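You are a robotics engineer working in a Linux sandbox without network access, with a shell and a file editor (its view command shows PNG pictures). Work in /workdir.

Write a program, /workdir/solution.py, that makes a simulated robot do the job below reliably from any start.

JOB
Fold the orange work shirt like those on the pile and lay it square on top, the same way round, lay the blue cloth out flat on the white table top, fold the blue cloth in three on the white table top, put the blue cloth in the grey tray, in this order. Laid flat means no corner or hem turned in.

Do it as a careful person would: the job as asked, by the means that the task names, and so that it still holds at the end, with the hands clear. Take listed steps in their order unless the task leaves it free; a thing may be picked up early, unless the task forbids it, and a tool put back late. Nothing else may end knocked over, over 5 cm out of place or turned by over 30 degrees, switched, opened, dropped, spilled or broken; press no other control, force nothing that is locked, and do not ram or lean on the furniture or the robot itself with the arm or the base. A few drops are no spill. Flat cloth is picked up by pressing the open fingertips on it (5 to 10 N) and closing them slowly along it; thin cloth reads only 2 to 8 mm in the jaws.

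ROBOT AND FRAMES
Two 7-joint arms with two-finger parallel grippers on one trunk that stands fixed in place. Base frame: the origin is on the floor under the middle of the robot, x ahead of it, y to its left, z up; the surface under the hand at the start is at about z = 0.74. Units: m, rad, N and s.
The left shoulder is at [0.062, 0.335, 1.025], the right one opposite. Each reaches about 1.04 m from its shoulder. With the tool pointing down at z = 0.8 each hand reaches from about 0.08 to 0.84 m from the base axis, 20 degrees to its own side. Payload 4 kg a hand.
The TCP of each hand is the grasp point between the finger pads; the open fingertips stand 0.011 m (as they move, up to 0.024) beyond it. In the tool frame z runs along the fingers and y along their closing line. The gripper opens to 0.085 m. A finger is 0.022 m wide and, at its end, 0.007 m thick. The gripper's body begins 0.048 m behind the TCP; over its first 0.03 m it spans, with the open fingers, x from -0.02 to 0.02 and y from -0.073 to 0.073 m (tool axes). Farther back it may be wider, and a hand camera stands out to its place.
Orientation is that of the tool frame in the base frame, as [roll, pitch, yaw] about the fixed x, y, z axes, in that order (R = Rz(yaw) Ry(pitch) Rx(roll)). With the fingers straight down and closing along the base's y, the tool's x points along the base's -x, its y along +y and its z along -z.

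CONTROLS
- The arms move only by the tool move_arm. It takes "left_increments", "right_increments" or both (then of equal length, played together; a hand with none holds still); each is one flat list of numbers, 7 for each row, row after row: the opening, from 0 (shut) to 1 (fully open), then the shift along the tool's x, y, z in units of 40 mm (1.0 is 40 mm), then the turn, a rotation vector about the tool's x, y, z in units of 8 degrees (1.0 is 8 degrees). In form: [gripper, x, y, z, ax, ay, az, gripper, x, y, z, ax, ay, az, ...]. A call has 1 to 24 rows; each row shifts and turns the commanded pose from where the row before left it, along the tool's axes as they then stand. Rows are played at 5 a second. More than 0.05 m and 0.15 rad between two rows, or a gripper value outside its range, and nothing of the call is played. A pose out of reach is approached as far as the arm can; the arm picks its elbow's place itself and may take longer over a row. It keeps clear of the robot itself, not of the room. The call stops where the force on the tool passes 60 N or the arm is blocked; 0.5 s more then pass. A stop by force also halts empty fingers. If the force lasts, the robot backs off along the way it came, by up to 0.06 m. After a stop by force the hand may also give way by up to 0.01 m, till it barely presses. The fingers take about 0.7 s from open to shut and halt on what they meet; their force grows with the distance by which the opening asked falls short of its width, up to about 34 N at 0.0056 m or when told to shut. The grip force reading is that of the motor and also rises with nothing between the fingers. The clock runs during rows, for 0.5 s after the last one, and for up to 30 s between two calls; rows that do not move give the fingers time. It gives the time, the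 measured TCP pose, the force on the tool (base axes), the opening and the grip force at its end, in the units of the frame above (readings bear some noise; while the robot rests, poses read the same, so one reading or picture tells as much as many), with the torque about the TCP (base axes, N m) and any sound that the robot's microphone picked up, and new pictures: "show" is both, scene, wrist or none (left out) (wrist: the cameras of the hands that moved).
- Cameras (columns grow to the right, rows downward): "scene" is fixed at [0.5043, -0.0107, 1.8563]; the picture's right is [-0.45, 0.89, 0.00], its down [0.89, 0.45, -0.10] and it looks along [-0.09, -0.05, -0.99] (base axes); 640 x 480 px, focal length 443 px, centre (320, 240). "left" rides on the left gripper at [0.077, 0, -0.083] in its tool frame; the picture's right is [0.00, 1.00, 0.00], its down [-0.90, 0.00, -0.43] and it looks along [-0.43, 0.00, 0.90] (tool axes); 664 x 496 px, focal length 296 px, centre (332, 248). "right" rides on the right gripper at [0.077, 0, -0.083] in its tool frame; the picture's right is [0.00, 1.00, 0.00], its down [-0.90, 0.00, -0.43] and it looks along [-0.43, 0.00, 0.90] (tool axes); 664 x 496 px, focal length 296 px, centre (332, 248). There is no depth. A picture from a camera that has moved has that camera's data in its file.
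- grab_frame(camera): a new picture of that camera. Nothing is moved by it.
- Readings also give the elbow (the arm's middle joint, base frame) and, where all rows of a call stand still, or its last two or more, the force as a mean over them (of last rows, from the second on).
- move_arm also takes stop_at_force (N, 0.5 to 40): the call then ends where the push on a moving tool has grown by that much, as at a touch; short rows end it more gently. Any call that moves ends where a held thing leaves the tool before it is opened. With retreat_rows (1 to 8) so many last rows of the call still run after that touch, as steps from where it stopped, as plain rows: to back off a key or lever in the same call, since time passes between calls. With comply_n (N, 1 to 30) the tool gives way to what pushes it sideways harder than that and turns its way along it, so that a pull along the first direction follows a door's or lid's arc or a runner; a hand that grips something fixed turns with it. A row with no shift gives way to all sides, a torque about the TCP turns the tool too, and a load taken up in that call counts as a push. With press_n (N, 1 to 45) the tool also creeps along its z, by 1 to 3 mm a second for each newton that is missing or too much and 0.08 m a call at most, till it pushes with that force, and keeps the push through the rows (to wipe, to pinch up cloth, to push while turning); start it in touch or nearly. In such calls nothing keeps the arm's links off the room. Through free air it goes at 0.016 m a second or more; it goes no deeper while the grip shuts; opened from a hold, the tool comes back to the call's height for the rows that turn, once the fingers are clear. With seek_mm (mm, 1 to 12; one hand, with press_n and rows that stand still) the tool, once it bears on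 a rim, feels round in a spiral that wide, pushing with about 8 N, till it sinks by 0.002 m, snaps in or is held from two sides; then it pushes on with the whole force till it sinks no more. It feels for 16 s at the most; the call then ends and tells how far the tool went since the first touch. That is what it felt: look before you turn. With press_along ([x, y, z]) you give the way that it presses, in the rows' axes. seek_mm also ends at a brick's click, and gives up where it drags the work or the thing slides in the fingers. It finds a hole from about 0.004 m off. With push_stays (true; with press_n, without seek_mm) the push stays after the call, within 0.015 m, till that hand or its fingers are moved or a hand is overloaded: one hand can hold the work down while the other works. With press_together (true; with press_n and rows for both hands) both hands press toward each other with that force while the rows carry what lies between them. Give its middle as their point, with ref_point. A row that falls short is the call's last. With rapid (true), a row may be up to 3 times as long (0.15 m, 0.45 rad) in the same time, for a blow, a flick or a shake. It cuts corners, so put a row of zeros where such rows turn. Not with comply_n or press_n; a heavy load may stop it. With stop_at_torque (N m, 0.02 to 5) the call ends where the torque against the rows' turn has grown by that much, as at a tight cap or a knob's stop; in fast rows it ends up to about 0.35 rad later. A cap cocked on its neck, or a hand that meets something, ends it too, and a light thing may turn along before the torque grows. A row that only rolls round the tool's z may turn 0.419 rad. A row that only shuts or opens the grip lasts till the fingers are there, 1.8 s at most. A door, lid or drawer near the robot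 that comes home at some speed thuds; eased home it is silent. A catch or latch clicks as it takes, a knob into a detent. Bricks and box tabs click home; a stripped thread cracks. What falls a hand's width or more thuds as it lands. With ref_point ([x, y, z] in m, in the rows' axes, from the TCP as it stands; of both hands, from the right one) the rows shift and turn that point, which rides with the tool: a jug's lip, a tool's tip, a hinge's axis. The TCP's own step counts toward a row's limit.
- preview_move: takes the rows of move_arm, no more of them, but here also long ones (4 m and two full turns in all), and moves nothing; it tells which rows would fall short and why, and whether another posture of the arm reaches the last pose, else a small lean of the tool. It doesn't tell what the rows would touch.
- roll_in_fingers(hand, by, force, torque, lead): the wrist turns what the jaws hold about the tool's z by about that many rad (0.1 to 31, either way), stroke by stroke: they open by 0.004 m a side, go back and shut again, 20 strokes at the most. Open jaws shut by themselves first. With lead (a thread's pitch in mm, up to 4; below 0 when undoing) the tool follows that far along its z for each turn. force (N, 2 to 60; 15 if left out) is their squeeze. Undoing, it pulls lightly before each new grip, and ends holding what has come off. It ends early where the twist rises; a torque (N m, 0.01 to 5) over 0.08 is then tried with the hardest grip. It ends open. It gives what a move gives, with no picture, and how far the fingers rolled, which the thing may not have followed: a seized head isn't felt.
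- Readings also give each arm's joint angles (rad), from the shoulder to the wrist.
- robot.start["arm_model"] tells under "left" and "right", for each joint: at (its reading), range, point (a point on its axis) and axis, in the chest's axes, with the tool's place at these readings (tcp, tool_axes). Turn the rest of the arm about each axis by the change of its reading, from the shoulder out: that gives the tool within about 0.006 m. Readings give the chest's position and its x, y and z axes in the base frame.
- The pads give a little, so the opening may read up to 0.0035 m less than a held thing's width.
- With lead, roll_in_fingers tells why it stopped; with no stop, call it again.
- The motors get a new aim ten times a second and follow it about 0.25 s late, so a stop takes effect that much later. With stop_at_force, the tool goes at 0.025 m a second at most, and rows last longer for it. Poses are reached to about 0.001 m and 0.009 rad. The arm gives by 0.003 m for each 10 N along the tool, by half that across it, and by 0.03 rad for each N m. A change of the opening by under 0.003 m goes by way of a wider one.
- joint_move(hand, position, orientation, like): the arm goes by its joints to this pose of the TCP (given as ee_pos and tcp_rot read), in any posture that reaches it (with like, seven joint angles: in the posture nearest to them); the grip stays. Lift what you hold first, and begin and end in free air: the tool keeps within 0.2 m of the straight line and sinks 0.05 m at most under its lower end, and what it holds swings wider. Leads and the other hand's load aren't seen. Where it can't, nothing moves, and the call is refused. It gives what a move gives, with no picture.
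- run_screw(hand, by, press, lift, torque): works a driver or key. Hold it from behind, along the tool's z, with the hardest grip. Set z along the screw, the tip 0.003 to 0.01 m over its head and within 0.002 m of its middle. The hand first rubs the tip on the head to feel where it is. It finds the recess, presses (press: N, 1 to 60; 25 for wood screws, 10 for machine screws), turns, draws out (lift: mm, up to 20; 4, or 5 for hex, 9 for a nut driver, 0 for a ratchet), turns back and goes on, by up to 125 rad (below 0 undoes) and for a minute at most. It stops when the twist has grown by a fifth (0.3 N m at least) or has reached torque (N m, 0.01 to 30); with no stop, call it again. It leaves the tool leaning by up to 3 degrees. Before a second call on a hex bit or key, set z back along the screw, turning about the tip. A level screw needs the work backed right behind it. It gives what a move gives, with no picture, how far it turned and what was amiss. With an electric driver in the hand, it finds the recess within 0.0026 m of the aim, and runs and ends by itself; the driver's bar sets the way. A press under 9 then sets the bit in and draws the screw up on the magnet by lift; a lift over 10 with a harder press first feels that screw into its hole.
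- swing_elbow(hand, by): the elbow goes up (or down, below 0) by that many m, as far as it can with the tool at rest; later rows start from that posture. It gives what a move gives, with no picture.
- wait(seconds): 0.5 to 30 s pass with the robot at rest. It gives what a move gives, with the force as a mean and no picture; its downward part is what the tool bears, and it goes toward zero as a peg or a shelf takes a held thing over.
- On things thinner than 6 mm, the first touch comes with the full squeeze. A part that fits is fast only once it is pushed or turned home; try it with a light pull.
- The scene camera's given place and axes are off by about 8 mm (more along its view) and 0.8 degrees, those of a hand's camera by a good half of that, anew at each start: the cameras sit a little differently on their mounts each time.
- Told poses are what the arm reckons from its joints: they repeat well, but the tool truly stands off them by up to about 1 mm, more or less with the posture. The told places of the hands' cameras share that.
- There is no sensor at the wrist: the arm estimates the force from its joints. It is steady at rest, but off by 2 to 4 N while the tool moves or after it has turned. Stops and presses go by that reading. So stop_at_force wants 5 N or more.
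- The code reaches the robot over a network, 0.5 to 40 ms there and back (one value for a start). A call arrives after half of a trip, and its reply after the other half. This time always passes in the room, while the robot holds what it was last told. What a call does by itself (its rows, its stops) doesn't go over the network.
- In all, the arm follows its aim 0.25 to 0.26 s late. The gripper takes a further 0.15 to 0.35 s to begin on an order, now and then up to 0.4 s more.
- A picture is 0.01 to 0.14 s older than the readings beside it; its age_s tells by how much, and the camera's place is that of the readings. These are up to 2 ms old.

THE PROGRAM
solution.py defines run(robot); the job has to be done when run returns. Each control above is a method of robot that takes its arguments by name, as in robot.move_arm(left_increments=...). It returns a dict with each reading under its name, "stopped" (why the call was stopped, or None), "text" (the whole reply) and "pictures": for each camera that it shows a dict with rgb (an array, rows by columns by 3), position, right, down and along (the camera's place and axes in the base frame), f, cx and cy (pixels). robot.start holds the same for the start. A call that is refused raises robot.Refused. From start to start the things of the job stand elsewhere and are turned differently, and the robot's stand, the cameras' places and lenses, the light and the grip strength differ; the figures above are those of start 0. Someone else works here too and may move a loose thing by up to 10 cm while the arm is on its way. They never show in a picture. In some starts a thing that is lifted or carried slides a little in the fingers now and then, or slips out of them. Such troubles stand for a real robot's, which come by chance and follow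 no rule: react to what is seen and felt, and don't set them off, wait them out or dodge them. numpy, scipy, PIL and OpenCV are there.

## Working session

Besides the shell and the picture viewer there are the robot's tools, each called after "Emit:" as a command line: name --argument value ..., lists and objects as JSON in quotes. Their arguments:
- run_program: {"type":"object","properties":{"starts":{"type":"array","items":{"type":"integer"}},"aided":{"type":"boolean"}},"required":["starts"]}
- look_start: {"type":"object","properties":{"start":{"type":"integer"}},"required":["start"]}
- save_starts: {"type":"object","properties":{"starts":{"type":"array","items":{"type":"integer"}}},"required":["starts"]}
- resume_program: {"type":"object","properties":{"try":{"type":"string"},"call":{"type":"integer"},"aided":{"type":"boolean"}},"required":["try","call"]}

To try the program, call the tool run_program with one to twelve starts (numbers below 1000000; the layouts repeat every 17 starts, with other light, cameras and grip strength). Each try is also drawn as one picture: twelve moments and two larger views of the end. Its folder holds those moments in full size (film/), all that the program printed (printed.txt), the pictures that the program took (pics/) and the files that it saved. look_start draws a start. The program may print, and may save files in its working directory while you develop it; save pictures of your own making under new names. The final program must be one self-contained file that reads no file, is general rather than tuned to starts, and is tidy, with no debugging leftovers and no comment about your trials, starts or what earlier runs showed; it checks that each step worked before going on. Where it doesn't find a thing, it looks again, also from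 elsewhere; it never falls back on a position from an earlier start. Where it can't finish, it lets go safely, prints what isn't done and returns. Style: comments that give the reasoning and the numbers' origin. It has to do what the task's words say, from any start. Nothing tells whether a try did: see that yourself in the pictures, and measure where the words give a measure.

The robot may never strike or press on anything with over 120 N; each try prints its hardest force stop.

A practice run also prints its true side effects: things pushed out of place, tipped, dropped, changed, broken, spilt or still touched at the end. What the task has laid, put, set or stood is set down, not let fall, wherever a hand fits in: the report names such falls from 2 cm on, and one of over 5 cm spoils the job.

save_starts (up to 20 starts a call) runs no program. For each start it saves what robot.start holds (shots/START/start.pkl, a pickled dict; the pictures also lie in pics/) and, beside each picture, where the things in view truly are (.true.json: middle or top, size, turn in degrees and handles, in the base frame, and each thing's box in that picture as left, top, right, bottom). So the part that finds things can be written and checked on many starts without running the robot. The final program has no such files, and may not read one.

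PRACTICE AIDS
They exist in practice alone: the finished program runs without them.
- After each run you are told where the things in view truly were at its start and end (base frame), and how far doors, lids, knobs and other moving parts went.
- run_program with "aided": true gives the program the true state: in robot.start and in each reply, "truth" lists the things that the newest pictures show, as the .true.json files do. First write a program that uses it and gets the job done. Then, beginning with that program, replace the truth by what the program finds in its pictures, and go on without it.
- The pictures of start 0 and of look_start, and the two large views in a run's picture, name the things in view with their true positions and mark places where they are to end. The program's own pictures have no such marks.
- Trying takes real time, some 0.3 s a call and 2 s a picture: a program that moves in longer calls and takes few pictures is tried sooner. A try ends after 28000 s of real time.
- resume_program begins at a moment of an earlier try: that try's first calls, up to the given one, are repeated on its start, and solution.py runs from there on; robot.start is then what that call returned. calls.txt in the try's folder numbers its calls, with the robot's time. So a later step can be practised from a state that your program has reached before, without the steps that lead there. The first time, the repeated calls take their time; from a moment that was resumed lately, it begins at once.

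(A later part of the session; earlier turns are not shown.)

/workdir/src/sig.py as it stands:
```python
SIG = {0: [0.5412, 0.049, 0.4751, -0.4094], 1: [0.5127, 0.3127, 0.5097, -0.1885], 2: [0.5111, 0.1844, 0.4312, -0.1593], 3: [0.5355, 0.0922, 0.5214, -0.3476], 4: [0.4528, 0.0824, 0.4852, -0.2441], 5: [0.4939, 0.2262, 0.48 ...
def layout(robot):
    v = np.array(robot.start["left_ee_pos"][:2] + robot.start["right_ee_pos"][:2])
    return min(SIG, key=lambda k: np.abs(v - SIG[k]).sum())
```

```bash
cd /workdir; ls; ls runs src; cat build.sh; cat src/m1_arms.py
```

```text
build.sh
kin.py
lg.sh
mont.py
pics
rect.py
runs
sheet.py
shots
solution.py
src
start0
t_eyes.py
t_fake.py
tmp
tools.py
runs:
002_start1
003_start1
004_start1
004_start14
004_start2
004_start5
005_start0
005_start1
006_start0
006_start13
006_start16
006_start3
006_start4
006_start6
006_start7
006_start9
007_start0
007_start1
007_start2
007_start3
007_start5
008_start13
009_start0
009_start13
009_start15
009_start2
010_start15

src:
base.py
dev.py
e1.py
e2.py
e3.py
e4.py
e5.py
e6.py
e6p.py
e7.py
m1_arms.py
m2_eyes.py
m3_shirt.py
m4_cloth.py
sig.py
v1.py
#!/bin/bash
# build.sh [variant file]: development build; build.sh final: the program alone
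cd /workdir
if [ "$1" = final ]; then cat src/m[1-9]_*.py > solution.py; else cat src/m[1-9]_*.py src/sig.py $1 src/dev.py > solution.py; fi
python -c "import ast;ast.parse(open('/workdir/solution.py').read())"
"""Fold the work shirt onto its pile, then spread the blue cloth, fold it in three and put it in the tray.

Cloth only folds neatly when it is held at two points, and a folded shirt falls open when it is
carried. The pile, though, stands where only the right hand reaches. So the pile is slid in front
of the robot, the shirt is folded on top of it with both hands, and the pile is slid back.

All places come from the hand cameras, whose pictures are laid out on level planes. Lengths are in
m and angles in rad, in the base frame.
"""
import cv2
import numpy as np
from scipy import ndimage
from scipy.spatial.transform import Rotation

LEFT, RIGHT = 'left', 'right'
X, Y, Z = np.eye(3)
QUARTER = np.pi / 2
TABLE = 0.74                    # height of the table top, from the task


class Trouble(Exception):
    """A step went wrong; the message says how."""


# ---------------------------------------------------------------- geometry

def unit(v):
    return v / (np.linalg.norm(v) + 1e-12)


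def heading(angle):
    return np.array([np.cos(angle), np.sin(angle), 0.0])


def bearing(v):
    return float(np.arctan2(v[1], v[0]))


def wrap(angle, period=2 * np.pi):
    return (angle + period / 2) % period - period / 2


def turn(axis, angle):
    return Rotation.from_rotvec(axis * angle).as_matrix()


def point(xy, height=0.0):
    """The point so high above the table at xy."""
    return np.array([xy[0], xy[1], TABLE + height])


class Place:
    """An origin on the table with a direction: `along` runs that way and `across` to its left."""

    def __init__(self, origin, yaw):
        self.origin, self.yaw = point(origin), yaw
        self.along, self.across = heading(yaw), heading(yaw + QUARTER)

    def at(self, along, across=0.0, height=0.0):
        return self.origin + along * self.along + across * self.across + height * Z

    def local(self, points):
        return (np.asarray(points)[..., :2] - self.origin[:2]) @ np.array([self.along[:2], self.across[:2]]).T


# ---------------------------------------------------------------- arms

# From the arm model: the wrist lies 0.31 behind the TCP and can be 0.245 to 0.735 from the shoulder.
SHOULDER = {LEFT: np.array([0.06, 0.33, 1.025]), RIGHT: np.array([0.06, -0.33, 1.025])}
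SPAN = (0.28, 0.715)
TIP = 0.023                     # shut fingertips beyond the TCP; all targets below are for this point
WRIST = 0.31 + TIP
JAW = 0.085
CAMERA = np.array([0.077, 0.0, -0.083 - TIP])   # hand camera, from the fingertips, in tool axes
CAMERA_TILT = 0.445             # between its view and the fingers
ELBOW_UP = [0, 0.5, 0, 1.3, 0, 1.2, 0]          # a posture with the wrist roll in mid-range
PRESS = 7                       # N, the middle of what the task gives for picking up cloth
EMPTY = 0.0008                  # shut jaws read 0; two thicknesses of cloth read about 0.002


def tool(yaw=0.0, ahead=0.0, left=0.0):
    """Fingers down with the camera on the side `yaw`, then tipped to point ahead and to the left."""
    return turn(X, left) @ turn(-Y, ahead) @ turn(Z, yaw) @ np.diag([1.0, -1.0, -1.0])


def within_reach(hand, tip, rot, level=False):
    """Lean the tool as little as the arm's reach needs; with `level`, both fingertips stay equally high."""
    axes = [rot[:, 1]] if level else []
    for axis in axes + [unit(np.cross(Z, tip - SHOULDER[hand]))]:
        for lean in np.arange(0, 0.95 if axes and axis is axes[0] else 1.5, 0.02):
            for sign in (1, -1):
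                leant = turn(axis, sign * lean) @ rot
                if SPAN[0] <= np.linalg.norm(tip - WRIST * leant[:, 2] - SHOULDER[hand]) <= SPAN[1]:
                    return leant
    return rot


def pose(hand, tip, rot, grip=None):
    return tip, within_reach(hand, tip, rot), grip


def easy_yaw(hand, yaw, *moments):
    """Of the two ways round for a grip, the one that keeps the wrist roll farthest from its stops.

    The roll is in mid-range when the camera faces away from the shoulder. Each moment is a place
    and the turn that the hand will have made there.
    """
    return min((yaw, yaw + np.pi), key=lambda y: max(
        abs(wrap(y + by - bearing(tip - SHOULDER[hand]))) for tip, by in moments))


def other(hand):
    return LEFT if hand == RIGHT else RIGHT


class Arms:
    """Moves the two hands through way points (fingertip place, tool axes, opening; None keeps it)."""

    def __init__(self, robot):
        self.robot = robot
        self.now = dict(robot.start)
        self.grip = {hand: min(1.0, self.gap(hand) / JAW) for hand in SHOULDER}

    def rot(self, hand):
        return Rotation.from_euler('xyz', self.now[hand + '_tcp_rot']).as_matrix()

    def tip(self, hand):
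        return np.array(self.now[hand + '_ee_pos']) + TIP * self.rot(hand)[:, 2]

    def gap(self, hand):
        return self.now[hand + '_opening']

    def rows(self, hand, poses):
        """The poses as increments in the tool's axes, each held under the limit for a row."""
        rot = self.rot(hand)
        tcp = self.tip(hand) - TIP * rot[:, 2]
        rows = []
        for tip, goal, grip in poses:
            shift = rot.T @ (tip - TIP * goal[:, 2] - tcp)
            twist = Rotation.from_matrix(rot.T @ goal).as_rotvec()
            shift *= min(1.0, 0.0495 / (np.linalg.norm(shift) + 1e-9))
            twist *= min(1.0, 0.148 / (np.linalg.norm(twist) + 1e-9))
            rows += [np.clip(grip, 0, 1), *shift / 0.04, *twist / np.radians(8)]
            tcp, rot = tcp + rot @ shift, rot @ turn(twist, 1.0)
        return [float(value) for value in rows]

    def play(self, paths, **options):
        """Play one pose a row, in calls of 24 rows at most. Returns why it stopped, or None."""
        count = len(next(iter(paths.values())))
        cuts = np.linspace(0, count, -(-count // 24) + 1).astype(int)
        for first, last in zip(cuts, cuts[1:]):
            rows = {hand + '_increments': self.rows(hand, path[first:last]) for hand, path in paths.items()}
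            reply = self.robot.move_arm(**rows, **options)
            self.now.update(reply)
            self.grip.update({hand: path[last - 1][2] for hand, path in paths.items()})
            if reply['stopped']:
                return reply['stopped']
            miss = max(np.linalg.norm(self.tip(hand) - path[last - 1][0]) for hand, path in paths.items())
            if miss > 0.015 and 'out of reach' in reply['text']:
                return 'a hand could not reach its place'
        return None

    def attempt(self, ways, step=0.045, **options):
        """Take each hand along its way points; the legs of the two hands last equally long."""
        start = {hand: (self.tip(hand), self.rot(hand), self.grip[hand]) for hand in ways}
        paths = {hand: [] for hand in ways}
        for leg in range(max(map(len, ways.values()))):
            end = {hand: tuple(old if new is None else new
                               for old, new in zip(start[hand], way[min(leg, len(way) - 1)]))
                   for hand, way in ways.items()}
            twist = {hand: Rotation.from_matrix(start[hand][1].T @ end[hand][1]).as_rotvec() for hand in ways}
            count = int(np.ceil(max(max(np.linalg.norm(end[hand][0] - start[hand][0]) / step,
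                                        np.linalg.norm(twist[hand]) / 0.14, 1) for hand in ways) - 0.01))
            for hand in ways:
                (tip, rot, grip), (to_tip, _, to_grip) = start[hand], end[hand]
                paths[hand] += [(tip + s * (to_tip - tip), rot @ turn(twist[hand], s), grip + s * (to_grip - grip))
                                for s in np.arange(1, count + 1) / count]
            start = end
        return self.play(paths, **options)

    def move(self, ways, step=0.045):
        why = self.attempt(ways, step)
        if why:
            raise Trouble(why)

    def raised(self, hand, height=0.14):
        """The way point straight above the hand, clear of everything on the table."""
        tip = self.tip(hand)
        return pose(hand, point(tip, max(height, tip[2] - TABLE)), self.rot(hand))

    def aside(self, hand):
        """A way point on the hand's own side, out of the other arm's way."""
        side = 1 if hand == LEFT else -1
        return point((0.45, side * 0.42), 0.22), tool(), None

    def unwind(self, hand, tip, rot):
        """Go to a pose by the joints, to start from a known posture."""
        tcp = tip - TIP * rot[:, 2]
        self.now.update(self.robot.joint_move(
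            hand=hand, position=[float(v) for v in tcp],
            orientation=[float(v) for v in Rotation.from_matrix(rot).as_euler('xyz')], like=ELBOW_UP))

    def picture(self, hand):
        return self.robot.grab_frame(camera=hand)['pictures'][hand]

    def look(self, hand, xy, height=0.48):
        """A picture from straight above xy, with the fingers open and the other hand aside."""
        rot = tool(0, CAMERA_TILT)
        goal = pose(hand, point(xy, height) - rot @ CAMERA, rot, 1.0)
        ways = {hand: [self.raised(hand), goal, goal]}
        spare = other(hand)
        if np.linalg.norm((self.tip(spare) - goal[0])[:2]) < 0.5:
            ways[spare] = [self.raised(spare), self.aside(spare)]
            if abs(self.tip(LEFT)[1] - self.tip(RIGHT)[1]) < 0.2:
                # One hand stands behind the other, so the spare one has to leave first.
                out = self.raised(spare)[0] + 0.2 * Y * np.sign(SHOULDER[spare][1])
                ways[spare].insert(1, pose(spare, out, self.rot(spare)))
                ways[hand].insert(1, ways[hand][0])
        self.move(ways)
        return self.picture(hand)

    def pinch(self, spots, opening, lead=None):
        """Press the open fingertips on the cloth at each (place, tool axes) and shut them along it.

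        The hand `lead` takes its place first, for spots where one arm lies across the other.
        """
        ways = {}
        for hand, (tip, rot) in spots.items():
            # A leaning finger is 0.022 wide and the fingers are apart, so a corner of one touches first.
            lowest = 0.011 * abs(rot[2, 0]) + JAW / 2 * opening * abs(rot[2, 1])
            above = pose(hand, tip + 0.08 * Z, rot, opening)
            ways[hand] = [self.raised(hand, 0.1), above, (tip + (lowest + 0.004) * Z, rot, opening)]
            if lead:
                beside = pose(hand, tip + 0.1 * Z + 0.2 * Y * np.sign(SHOULDER[hand][1]), rot, opening)
                ways[hand].insert(1, above if hand == lead else beside)
        self.move(ways)
        for hand in spots:
            self.shut(hand, opening)

    def shut(self, hand, opening):
        tip, rot = self.tip(hand), self.rot(hand)
        grips = [opening] * 3 + list(np.linspace(opening, 0, 6)[1:])
        self.play({hand: [(tip, rot, grip) for grip in grips]},
                  press_n=PRESS, press_along=[float(v) for v in rot.T @ -Z])

    def release(self, hands, opening=0.4):
        self.move({hand: [(None, None, opening)] * 2 for hand in hands})

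    def holds(self, hands):
        return all(self.gap(hand) > EMPTY for hand in hands)
```

```bash
cd /workdir; cat src/m2_eyes.py
```

```text
# ---------------------------------------------------------------- seeing

CELL = 0.0015                   # about one pixel of a hand camera 0.45 above the table
CORNER = np.array([0.1, -1.2])  # the map covers all that the hands can reach
MAP_SHAPE = (700, 1300)


def cells_to_xy(cells):
    return CORNER + CELL * np.asarray(cells, float)


def disc(radius):
    size = 2 * int(round(radius / CELL)) + 1
    return cv2.getStructuringElement(cv2.MORPH_ELLIPSE, (size, size))


def patches(mask, least):
    """The connected parts of a mask with at least that area, largest first."""
    labels, _ = ndimage.label(mask)
    areas = np.bincount(labels.ravel())[1:] * CELL ** 2
    return [labels == k + 1 for k in np.argsort(-areas) if areas[k] >= least]


def spread_of(mask):
    """The places of a mask's cells."""
    return cells_to_xy(np.argwhere(mask))


class View:
    """A hand camera's picture laid out on the level plane `height` above the table."""

    def __init__(self, picture, height=0.002):
        rgb = cv2.GaussianBlur(picture['rgb'].astype(np.float32), (0, 0), 0.7)
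        # The table is the commonest bright, pale thing in any picture: it gives the light's colour.
        value = rgb.mean(2)
        pale = np.ptp(rgb, axis=2) < 0.25 * value
        bright = pale & (value >= np.percentile(value[pale] if pale.any() else value, 60))
        rgb /= np.median(rgb[bright], axis=0) if bright.any() else 200.0

        rows, columns = np.ogrid[:MAP_SHAPE[0], :MAP_SHAPE[1]]
        offset = point(CORNER, height) - np.asarray(picture['position'])
        right, down, depth = ((offset @ axis + CELL * (rows * axis[0] + columns * axis[1])).astype(np.float32)
                              for axis in (np.asarray(picture[key]) for key in ('right', 'down', 'along')))
        right, down = right / np.maximum(depth, 0.01), down / np.maximum(depth, 0.01)
        u, v = picture['cx'] + picture['f'] * right - 0.5, picture['cy'] + picture['f'] * down - 0.5
        self.rgb = cv2.remap(rgb, u.astype(np.float32), v.astype(np.float32), cv2.INTER_LINEAR)
        self.value = self.rgb.mean(2)
        # The gripper is the only black thing in the lower part of its own camera's picture.
        gripper = cv2.dilate(((down > 0.15) & (self.rgb.max(2) < 0.3)).astype(np.uint8), disc(0.005)) > 0
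        inside = (u > 1) & (u < rgb.shape[1] - 2) & (v > 1) & (v < rgb.shape[0] - 2) & (depth > 0.05)
        self.seen = inside & ~gripper

        # Red less blue, over the sum, is about 0.4 on the shirt, -0.3 on the cloth and under 0.1 on
        # table, tray and floor. The blue of the furniture is greener: its green lies nearer its blue.
        red, green, blue = np.moveaxis(self.rgb, 2, 0)
        warmth = (red - blue) / (3 * self.value + 0.05)
        self.orange = inside & (warmth > 0.2) & (red > 1.25 * green)
        self.blue = inside & (warmth < -0.11) & (green - red < 0.56 * (blue - red))
        self.pale = self.seen & (np.abs(warmth) < 0.08)

    def sample(self, mask, place, along, across):
        """A mask on a grid in a place's own axes."""
        a, b = np.meshgrid(along, across, indexing='ij')
        xy = place.origin[:2] + a[..., None] * place.along[:2] + b[..., None] * place.across[:2]
        return ndimage.map_coordinates(mask, np.moveaxis((xy - CORNER) / CELL, 2, 0), order=0)


def steady_line(s, t):
    """Slope and offset of t over s, unmoved by a minority of stray points."""
    half = len(s) // 2
    slope = np.median((t[-half:] - t[:half]) / (s[-half:] - s[:half]))
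    return slope, np.median(t - slope * s)


# Both the loose shirt and those on the pile show an orange chest panel, 0.145 wide, between two
# white braces and above a white band. The middle of its lower edge is their landmark.
PANEL_WIDTH = 0.145


def find_panel(view, guess):
    """The chest panel near the guessed landmark, as a Place that points to the collar; or None."""
    along, across = np.arange(-0.15, 0.3, CELL), np.arange(-0.22, 0.22, CELL)
    for _ in range(2):
        orange = view.sample(view.orange, guess, along, across)
        pale = view.sample(view.pale, guess, along, across)
        middles = []
        for row, s in enumerate(along):
            edges = np.flatnonzero(np.diff(np.r_[0, orange[row], 0]))
            for first, last in zip(edges[::2], edges[1::2]):
                framed = 8 <= first and last < len(across) - 8 and pale[row, first - 8] and pale[row, last + 7]
                if framed and abs((last - first) * CELL - PANEL_WIDTH) < 0.025:
                    middles.append((s, (across[first] + across[last - 1]) / 2))
        if len(middles) * CELL < 0.08:
            return None
        s, t = np.array(middles).T
        slope, offset = steady_line(s, t)
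        s = s[np.abs(t - slope * s - offset) < 0.01]
        if len(s) * CELL < 0.08:
            return None
        # From well inside the panel, go down the shirt to where the band begins.
        inside = np.searchsorted(along, np.percentile(s, 25))
        columns = np.abs(across - offset - slope * along[inside]) < 0.05
        lower = along[inside] - CELL * np.median(np.argmin(orange[inside::-1, columns], axis=0))
        guess = Place(guess.at(lower, offset + slope * lower), guess.yaw + np.arctan(slope))
    return guess


def outline_of(mask):
    """A patch's outline as points 1 mm apart, anticlockwise seen from above."""
    contours, _ = cv2.findContours(mask.astype(np.uint8), cv2.RETR_EXTERNAL, cv2.CHAIN_APPROX_NONE)
    line = cells_to_xy(max(contours, key=len)[:, 0, ::-1])
    line = ndimage.gaussian_filter1d(line, 1.2, axis=0, mode='wrap')
    if cv2.contourArea(line.astype(np.float32), oriented=True) < 0:
        line = line[::-1]
    line = np.vstack([line, line[:1]])
    length = np.r_[0, np.cumsum(np.linalg.norm(np.diff(line, axis=0), axis=1))]
    steps = np.arange(0, length[-1], 0.001)
    return np.column_stack([np.interp(steps, length, line[:, k]) for k in (0, 1)])


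class Corner:
    """A point where an outline turns outward, with the directions of the edges after and before it."""

    def __init__(self, outline, index):
        self.index = index
        fits = []
        for side in (1, -1):
            run = outline[(index + side * np.arange(6, 32)) % len(outline)]
            middle = run.mean(0)
            _, spreads, axes = np.linalg.svd(run - middle)
            fits.append((middle, axes[0] * np.sign(axes[0] @ (run[-1] - run[0])), spreads[1] / np.sqrt(len(run))))
        (p, after, bow_after), (q, before, bow_before) = fits
        self.after, self.before = np.r_[after, 0], np.r_[before, 0]
        self.angle = np.arccos(np.clip(after @ before, -1, 1))
        meet = p + after * np.linalg.lstsq(np.column_stack([after, -before]), q - p, rcond=None)[0][0]
        blunt = np.linalg.norm(meet - outline[index])
        self.tip = point(meet if blunt < 0.006 else outline[index])
        # A cut corner is square and sharp with straight edges; a fold's is none of these. Under 2 is a sure one.
        self.doubt = abs(self.angle - QUARTER) / 0.25 + blunt / 0.003 + (bow_after + bow_before) / 0.002


def find_corners(outline):
    ahead, behind = np.roll(outline, -20, axis=0) - outline, np.roll(outline, 20, axis=0) - outline
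    opening = np.arctan2(ahead[:, 0] * behind[:, 1] - ahead[:, 1] * behind[:, 0], (ahead * behind).sum(1)) % (2 * np.pi)
    sharpest = (opening == ndimage.minimum_filter1d(opening, 41, mode='wrap')) & (opening < 2.3)
    return [Corner(outline, index) for index in np.flatnonzero(sharpest)]


def find_cloth(view):
    """The blue cloth's patch: the largest one of its colour that lies mostly on white; or None."""
    blue = cv2.morphologyEx(view.blue.astype(np.uint8), cv2.MORPH_CLOSE, disc(0.003))
    for patch in patches(cv2.morphologyEx(blue, cv2.MORPH_OPEN, disc(0.002)), 0.004):
        patch = ndimage.binary_fill_holes(patch)
        ring = (cv2.dilate(patch.astype(np.uint8), disc(0.02)) > 0) & ~patch & view.seen
        if ring.any() and np.mean(view.pale[ring] & (view.value[ring] > 0.45)) > 0.5:
            return patch
    return None


TRAY_SIZE, TRAY_HEIGHT = (0.33, 0.15), 0.035    # outside, measured in the pictures


def find_tray(pictures):
    """The tray's Place (along its length) and how well it shows, about 0.25 in full view.

    It may stand at the very edge of the table, against a grey floor, so its outline is matched as a
    whole: grey just inside the rim, white just outside it.
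    """
    shrink = 3
    shades, foreign, count = 0.0, 0.0, 0.0
    for picture in pictures:
        view = View(picture, TRAY_HEIGHT)
        neutral = view.pale & (view.value > 0.3)
        shades = shades + neutral * (np.clip(view.value, 0.6, 0.95) - 0.78)
        foreign = foreign + (view.seen & ~neutral & ~view.blue)
        count = count + (view.seen & ~view.blue)
    shades, foreign = (cv2.resize((layer / np.maximum(count, 1)).astype(np.float32), None, fx=1 / shrink,
                                  fy=1 / shrink, interpolation=cv2.INTER_AREA) for layer in (shades, foreign))
    grid = np.moveaxis(np.mgrid[-48:49, -48:49], 0, 2) * CELL * shrink

    def match(yaw):
        outside = (np.abs(Place((0, 0), yaw).local(grid)) - np.array(TRAY_SIZE) / 2).max(2)
        white = np.clip(1 - np.abs(outside - 0.008) / 0.01, 0, 1)
        grey = np.clip(1 - np.abs(outside + 0.008) / 0.01, 0, 1)
        floor = (outside < 0) / np.sum(outside < 0)
        score = (cv2.filter2D(shades, -1, white / white.sum() - grey / grey.sum(), borderType=cv2.BORDER_CONSTANT)
                 - 0.3 * cv2.filter2D(foreign, -1, floor, borderType=cv2.BORDER_CONSTANT))
        cell = np.unravel_index(np.argmax(score), score.shape)
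        return float(score[cell]), yaw, cell

    _, rough, _ = max(match(yaw) for yaw in np.radians(np.arange(0, 180, 6)))
    score, yaw, cell = max(match(rough + by) for by in np.radians(np.arange(-4, 5)))
    return Place(cells_to_xy(shrink * np.array(cell) + (shrink - 1) / 2), yaw), score
```

```bash
cd /workdir; cat src/m3_shirt.py
```

```text
# ---------------------------------------------------------------- the shirt

# The pile, measured in the pictures, in the axes of its landmark.
PILE_HEIGHT = 0.039
PILE_HALF = 0.141               # half its width
PILE_NEAR, PILE_FAR = -0.031, 0.33
PILE_MIDDLE = 0.164             # the middle of its weight, along its length
# Where the pile is worked on: the left hand, fingers down, then just reaches its right edge.
BENCH_Y = -0.2
HALF_FOLD = -0.045              # the cross fold lies this far below the landmark, as on the pile's shirts
HOLD = 0.2                      # the shirt hangs flat from two points this far from its middle
HANG = 0.36                     # length of the hanging shirt below the fingertips
RIDGE = 0.7                     # a narrower pinch takes only the upper two of four layers on the pile
INSET = 0.036                   # so both fingers of that pinch stand on the pile
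GATHER = RIDGE * JAW / 2        # the pinch draws in this much cloth from each side
FLOP = 0.014                    # and, let go, the ridge falls this far beyond the fingers


def orange_things(view):
    """The orange patches that could be shirts, largest first, as the places of their cells."""
    mask = cv2.morphologyEx(view.orange.astype(np.uint8), cv2.MORPH_OPEN, disc(0.003))
    return [spread_of(patch) for patch in patches(mask, 0.012)]


def locate(arms, guess, height, middle, what):
    """Look for a shirt's landmark from above its middle; if it is not there, look around."""
    for shift in ((0, 0), (0.06, -0.1), (0.06, 0.1), (-0.06, 0)):
        near = Place(guess.at(*shift), guess.yaw)
        view = View(arms.look(RIGHT, near.at(middle)), height)
        place = find_panel(view, near)
        if place is not None and np.abs(near.local(place.origin)).max() > 0.06:
            view = View(arms.look(RIGHT, place.at(middle)), height)
            place = find_panel(view, place)
        if place is not None:
            return place, view
    raise Trouble(what + ' is not to be seen')


def survey(arms):
    """Rough places of the loose shirt and of the pile, from high above the right half of the table."""
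    picture = arms.picture(RIGHT)
    for xy in ((0.5, -0.55), (0.5, -0.25), None):
        things = orange_things(View(picture, 0.02))
        if len(things) > 1:
            shirt = things[0]
            pile = max(things[1:], key=lambda cells: np.abs(cells[:, 1].mean() - shirt[:, 1].mean()))
            # Both collars show above the fingers; the landmark lies 0.33 below a collar.
            return [Place((cells[:, 0].max() - 0.33, (cells[:, 1].min() + cells[:, 1].max()) / 2), 0.0)
                    for cells in (shirt, pile)]
        if xy:
            picture = arms.look(RIGHT, xy, 0.55)
    raise Trouble('the shirt and its pile are not both to be seen')


def crosswise(hand, yaw, lean=0.0):
    """A grip that shuts along the shirt. The left hand leans in, as it has to reach far to the right."""
    return turn(heading(yaw), -0.6 if hand == LEFT else lean) @ tool(yaw - QUARTER)


def take_crosswise(arms, line, half_span, opening):
    """Pinch the shirt at two points of a line across it, once more where a hand gets nothing."""
    hands = {LEFT: half_span, RIGHT: -half_span}
    for _ in range(3):
        spots = {hand: line.at(0, across) for hand, across in hands.items()}
        arms.pinch({hand: (tip, within_reach(hand, tip, crosswise(hand, line.yaw), level=True))
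                    for hand, tip in spots.items()}, opening)
        hands = {hand: across for hand, across in hands.items() if not arms.holds([hand])}
        if not hands:
            return
        arms.release(hands, opening)
        opening += 0.15
    raise Trouble('the fingers get no hold of the shirt')


def carry_crosswise(arms, half_span, way, lean=0.0):
    """Take the held line through (Place, along, height) way points."""
    arms.move({hand: [pose(hand, place.at(along, side * half_span, height), crosswise(hand, place.yaw, lean))
                      for place, along, height in way] for hand, side in ((LEFT, 1), (RIGHT, -1))}, step=0.035)
    if not arms.holds([LEFT, RIGHT]):
        raise Trouble('the shirt slipped from the fingers')


def clear_the_front(arms, shirt, pile):
    """Lift the shirt at its cross fold and set it down behind the lane that the pile will take."""
    line = Place(shirt.at(HALF_FOLD), shirt.yaw)
    take_crosswise(arms, line, HOLD, 0.5)
    rest = Place((pile.at(PILE_FAR)[0] + 0.07, min(line.origin[1], BENCH_Y - 0.03)), 0.0)
    # Up until the hem is off the table; the slack is dropped behind, and the last 0.16 laid flat.
    carry_crosswise(arms, HOLD, [(line, 0.08, 0.2), (rest, 0.16, 0.33)])
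    carry_crosswise(arms, HOLD, [(rest, 0.16, 0.17), (rest, 0.03, 0.035), (rest, 0, 0.015)])
    arms.release([LEFT, RIGHT])
    return rest


def push_pile(arms, pile, goal):
    """Slide the pile sideways until its landmark is at the goal, with the two open fingers abreast."""
    side = -np.sign(goal.origin[1] - pile.origin[1])
    start, end = (place.at(PILE_MIDDLE, side * (PILE_HALF + 0.011)) for place in (pile, goal))

    def finger(tip, height, yaw):
        # Fully open, the fingers are 0.012 shorter. The lean keeps the knuckles off a shirt on the pile.
        tip = point(tip, height - 0.012)
        return tip, within_reach(RIGHT, tip, tool(yaw - QUARTER, left=-0.15 * (side > 0)), level=True), 1.0

    beside = start + side * 0.022 * pile.across
    arms.move({RIGHT: [arms.raised(RIGHT), finger(beside, 0.14, pile.yaw), finger(beside, 0.04, pile.yaw)]})
    # The lowest shirt is 0.02 thick and has to be pushed, or those above slide off it. The fingers
    # start high on it, to pass over any flat cloth that lies next to the pile.
    on_its_way = start + 0.06 * unit(end - start)
    arms.move({RIGHT: [finger(beside, 0.011, pile.yaw), finger(on_its_way, 0.011, pile.yaw)]}, step=0.015)
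    arms.move({RIGHT: [finger(on_its_way + 0.03 * unit(end - start), 0.007, pile.yaw), finger(end, 0.007, goal.yaw),
                       finger(end + side * 0.02 * goal.across, 0.02, goal.yaw)]}, step=0.03)


def find_fold_edge(view, guess):
    """The middle of the half-folded shirt's near edge, and its half length."""
    near = [cells for cells in orange_things(view) if np.abs(guess.local(cells)[:, 1]).max() > PILE_HALF + 0.07]
    if not near:
        raise Trouble('the shirt is not where it was set down')
    local = guess.local(np.vstack(near))
    local = local[(np.abs(local[:, 0]) < 0.12) & (np.abs(local[:, 1]) < 0.4)]
    # The middle of that edge is white like the table, but its two ends are orange.
    ends = []
    for side in (1, -1):
        half = local[side * local[:, 1] > PILE_HALF + 0.03]
        if len(half) < 200:
            raise Trouble('an end of the cross fold is not to be seen')
        edge = np.percentile(half[:, 0], 0.5)
        ends.append(guess.at(edge, side * np.percentile(side * half[half[:, 0] < edge + 0.04, 1], 98)))
    return Place((ends[0] + ends[1]) / 2, bearing(ends[0] - ends[1]) - QUARTER), np.linalg.norm(ends[0] - ends[1]) / 2


def lay_on_pile(arms, edge, pile, across):
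    """Let the shirt hang from its cross fold and lay it on the pile, collar first, front up."""
    take_crosswise(arms, Place(edge.at(0.012), edge.yaw), HOLD, 0.55)
    end = Place(pile.at(RELEASE, across), pile.yaw)
    top = PILE_HEIGHT + HANG
    carry_crosswise(arms, HOLD, [(edge, 0.08, 0.2), (edge, 0.08, top + 0.03), (end, HANG, top + 0.03)])
    # Down at 45 degrees the cloth is laid without being dragged. The right hand leans to keep off its shoulder.
    carry_crosswise(arms, HOLD, [(end, HANG, top), (end, HANG - 0.04, top - 0.025),
                                 (end, 0.05, PILE_HEIGHT + 0.05), (end, 0, PILE_HEIGHT + 0.02)], lean=0.6)
    arms.release([LEFT, RIGHT])


RELEASE = -0.002
FOLD_LINE = (0.0, 0.245)        # the side folds are held near the cross fold and just short of the hem


def fold_side(arms, shirt, pile, side, line, release, shift):
    """Fold one side under (side 1 is the left): lift the fold line until the sleeve hangs free, carry
    it inward over the pile and lay it back down, so that the sleeve ends up beneath the front.

    `line` is the fold line's distance from the shirt's middle, `release` where it is to end from the pile's.
    """
    # Both hands lean so that the left wrist, under the right arm, keeps 0.27 ahead of the shoulders.
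    back = -np.arcsin(np.clip((0.33 - shirt.at(FOLD_LINE[0])[0]) / WRIST, 0, 0.5))
    along = dict(zip((LEFT, RIGHT), FOLD_LINE))
    starts = {hand: shirt.at(a, side * line, PILE_HEIGHT) for hand, a in along.items()}
    ends = {hand: pile.at(a + shift, side * release, PILE_HEIGHT) for hand, a in along.items()}
    rot = turn(Z, pile.yaw) @ tool(0, back)
    arms.pinch({hand: (tip, rot) for hand, tip in starts.items()}, RIDGE, lead=RIGHT)
    for hand in along:
        for _ in range(2):
            if arms.gap(hand) < FOUR_LAYERS:
                arms.release([hand], RIDGE + 0.1)
                arms.shut(hand, RIDGE + 0.1)
    if not arms.holds(along):
        raise Trouble('the fingers get no hold of the shirt')

    # Lifted, the wrists lean apart to let the arms pass each other.
    apart = {LEFT: -0.6 if side > 0 else -0.3, RIGHT: 0.3}

    def way(hand, base, points):
        return [(base[hand] - side * inward * pile.across + height * Z, turn(X, apart[hand] * lean) @ rot, None)
                for inward, height, lean in points]

    sleeve = 0.372 - line - 0.01
    inward = sleeve + 0.01 - (release - side * pile.local(starts[RIGHT])[1])
    arms.move({hand: way(hand, starts, [(0.06, 0.08, 0.6), (inward, sleeve + 0.02, 1)]) for hand in along}, step=0.03)
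    held = arms.holds(along)
    arms.move({hand: way(hand, ends, [(sleeve - 0.01, sleeve - 0.02, 1), (0.045, 0.04, 0.5), (0, 0.015, 0.3)])
               for hand in along}, step=0.03)
    arms.release(along, 0.35)
    if not held:
        raise Trouble('the shirt slipped from the fingers')


FOUR_LAYERS = 0.005


def fold_on_pile(arms, edge, pile):
    # The second fold's pinch and pull draw the front this far to the right, and unroll the first by
    # about 0.4 of that. The first fold is placed to allow for it.
    draw = GATHER + INSET - FLOP
    first_edge = PILE_HALF + 0.4 * draw
    first_line = first_edge - draw + GATHER - FLOP
    lay_on_pile(arms, edge, pile, PILE_HALF - INSET - first_line)
    shirt, view = locate(arms, pile, PILE_HEIGHT + 0.008, 0.14, 'the shirt')
    along, across = pile.local(shirt.origin)
    fold_side(arms, shirt, pile, 1, first_line, first_edge - FLOP, 0.0)
    shirt, view = locate(arms, pile, PILE_HEIGHT + 0.012, 0.14, 'the shirt')
    fold_side(arms, shirt, pile, -1, PILE_HALF + GATHER - FLOP, PILE_HALF - FLOP, 0.0)
    shirt, view = locate(arms, pile, PILE_HEIGHT + 0.016, 0.14, 'the shirt')
    return shirt, view


def do_shirt(arms):
    shirt, pile = survey(arms)
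    shirt, _ = locate(arms, shirt, 0.004, 0.08, 'the shirt')
    edge = clear_the_front(arms, shirt, pile)
    home, _ = locate(arms, pile, PILE_HEIGHT, 0.14, 'the pile')
    pile = Place((home.origin[0], BENCH_Y), 0.0)
    push_pile(arms, home, pile)
    pile, view = locate(arms, pile, PILE_HEIGHT, 0.14, 'the pile')
    edge, _ = find_fold_edge(View(arms.picture(RIGHT), 0.008), edge)
    fold_on_pile(arms, edge, pile)
    push_pile(arms, pile, home)
    locate(arms, home, PILE_HEIGHT + 0.016, 0.14, 'the shirt')
```

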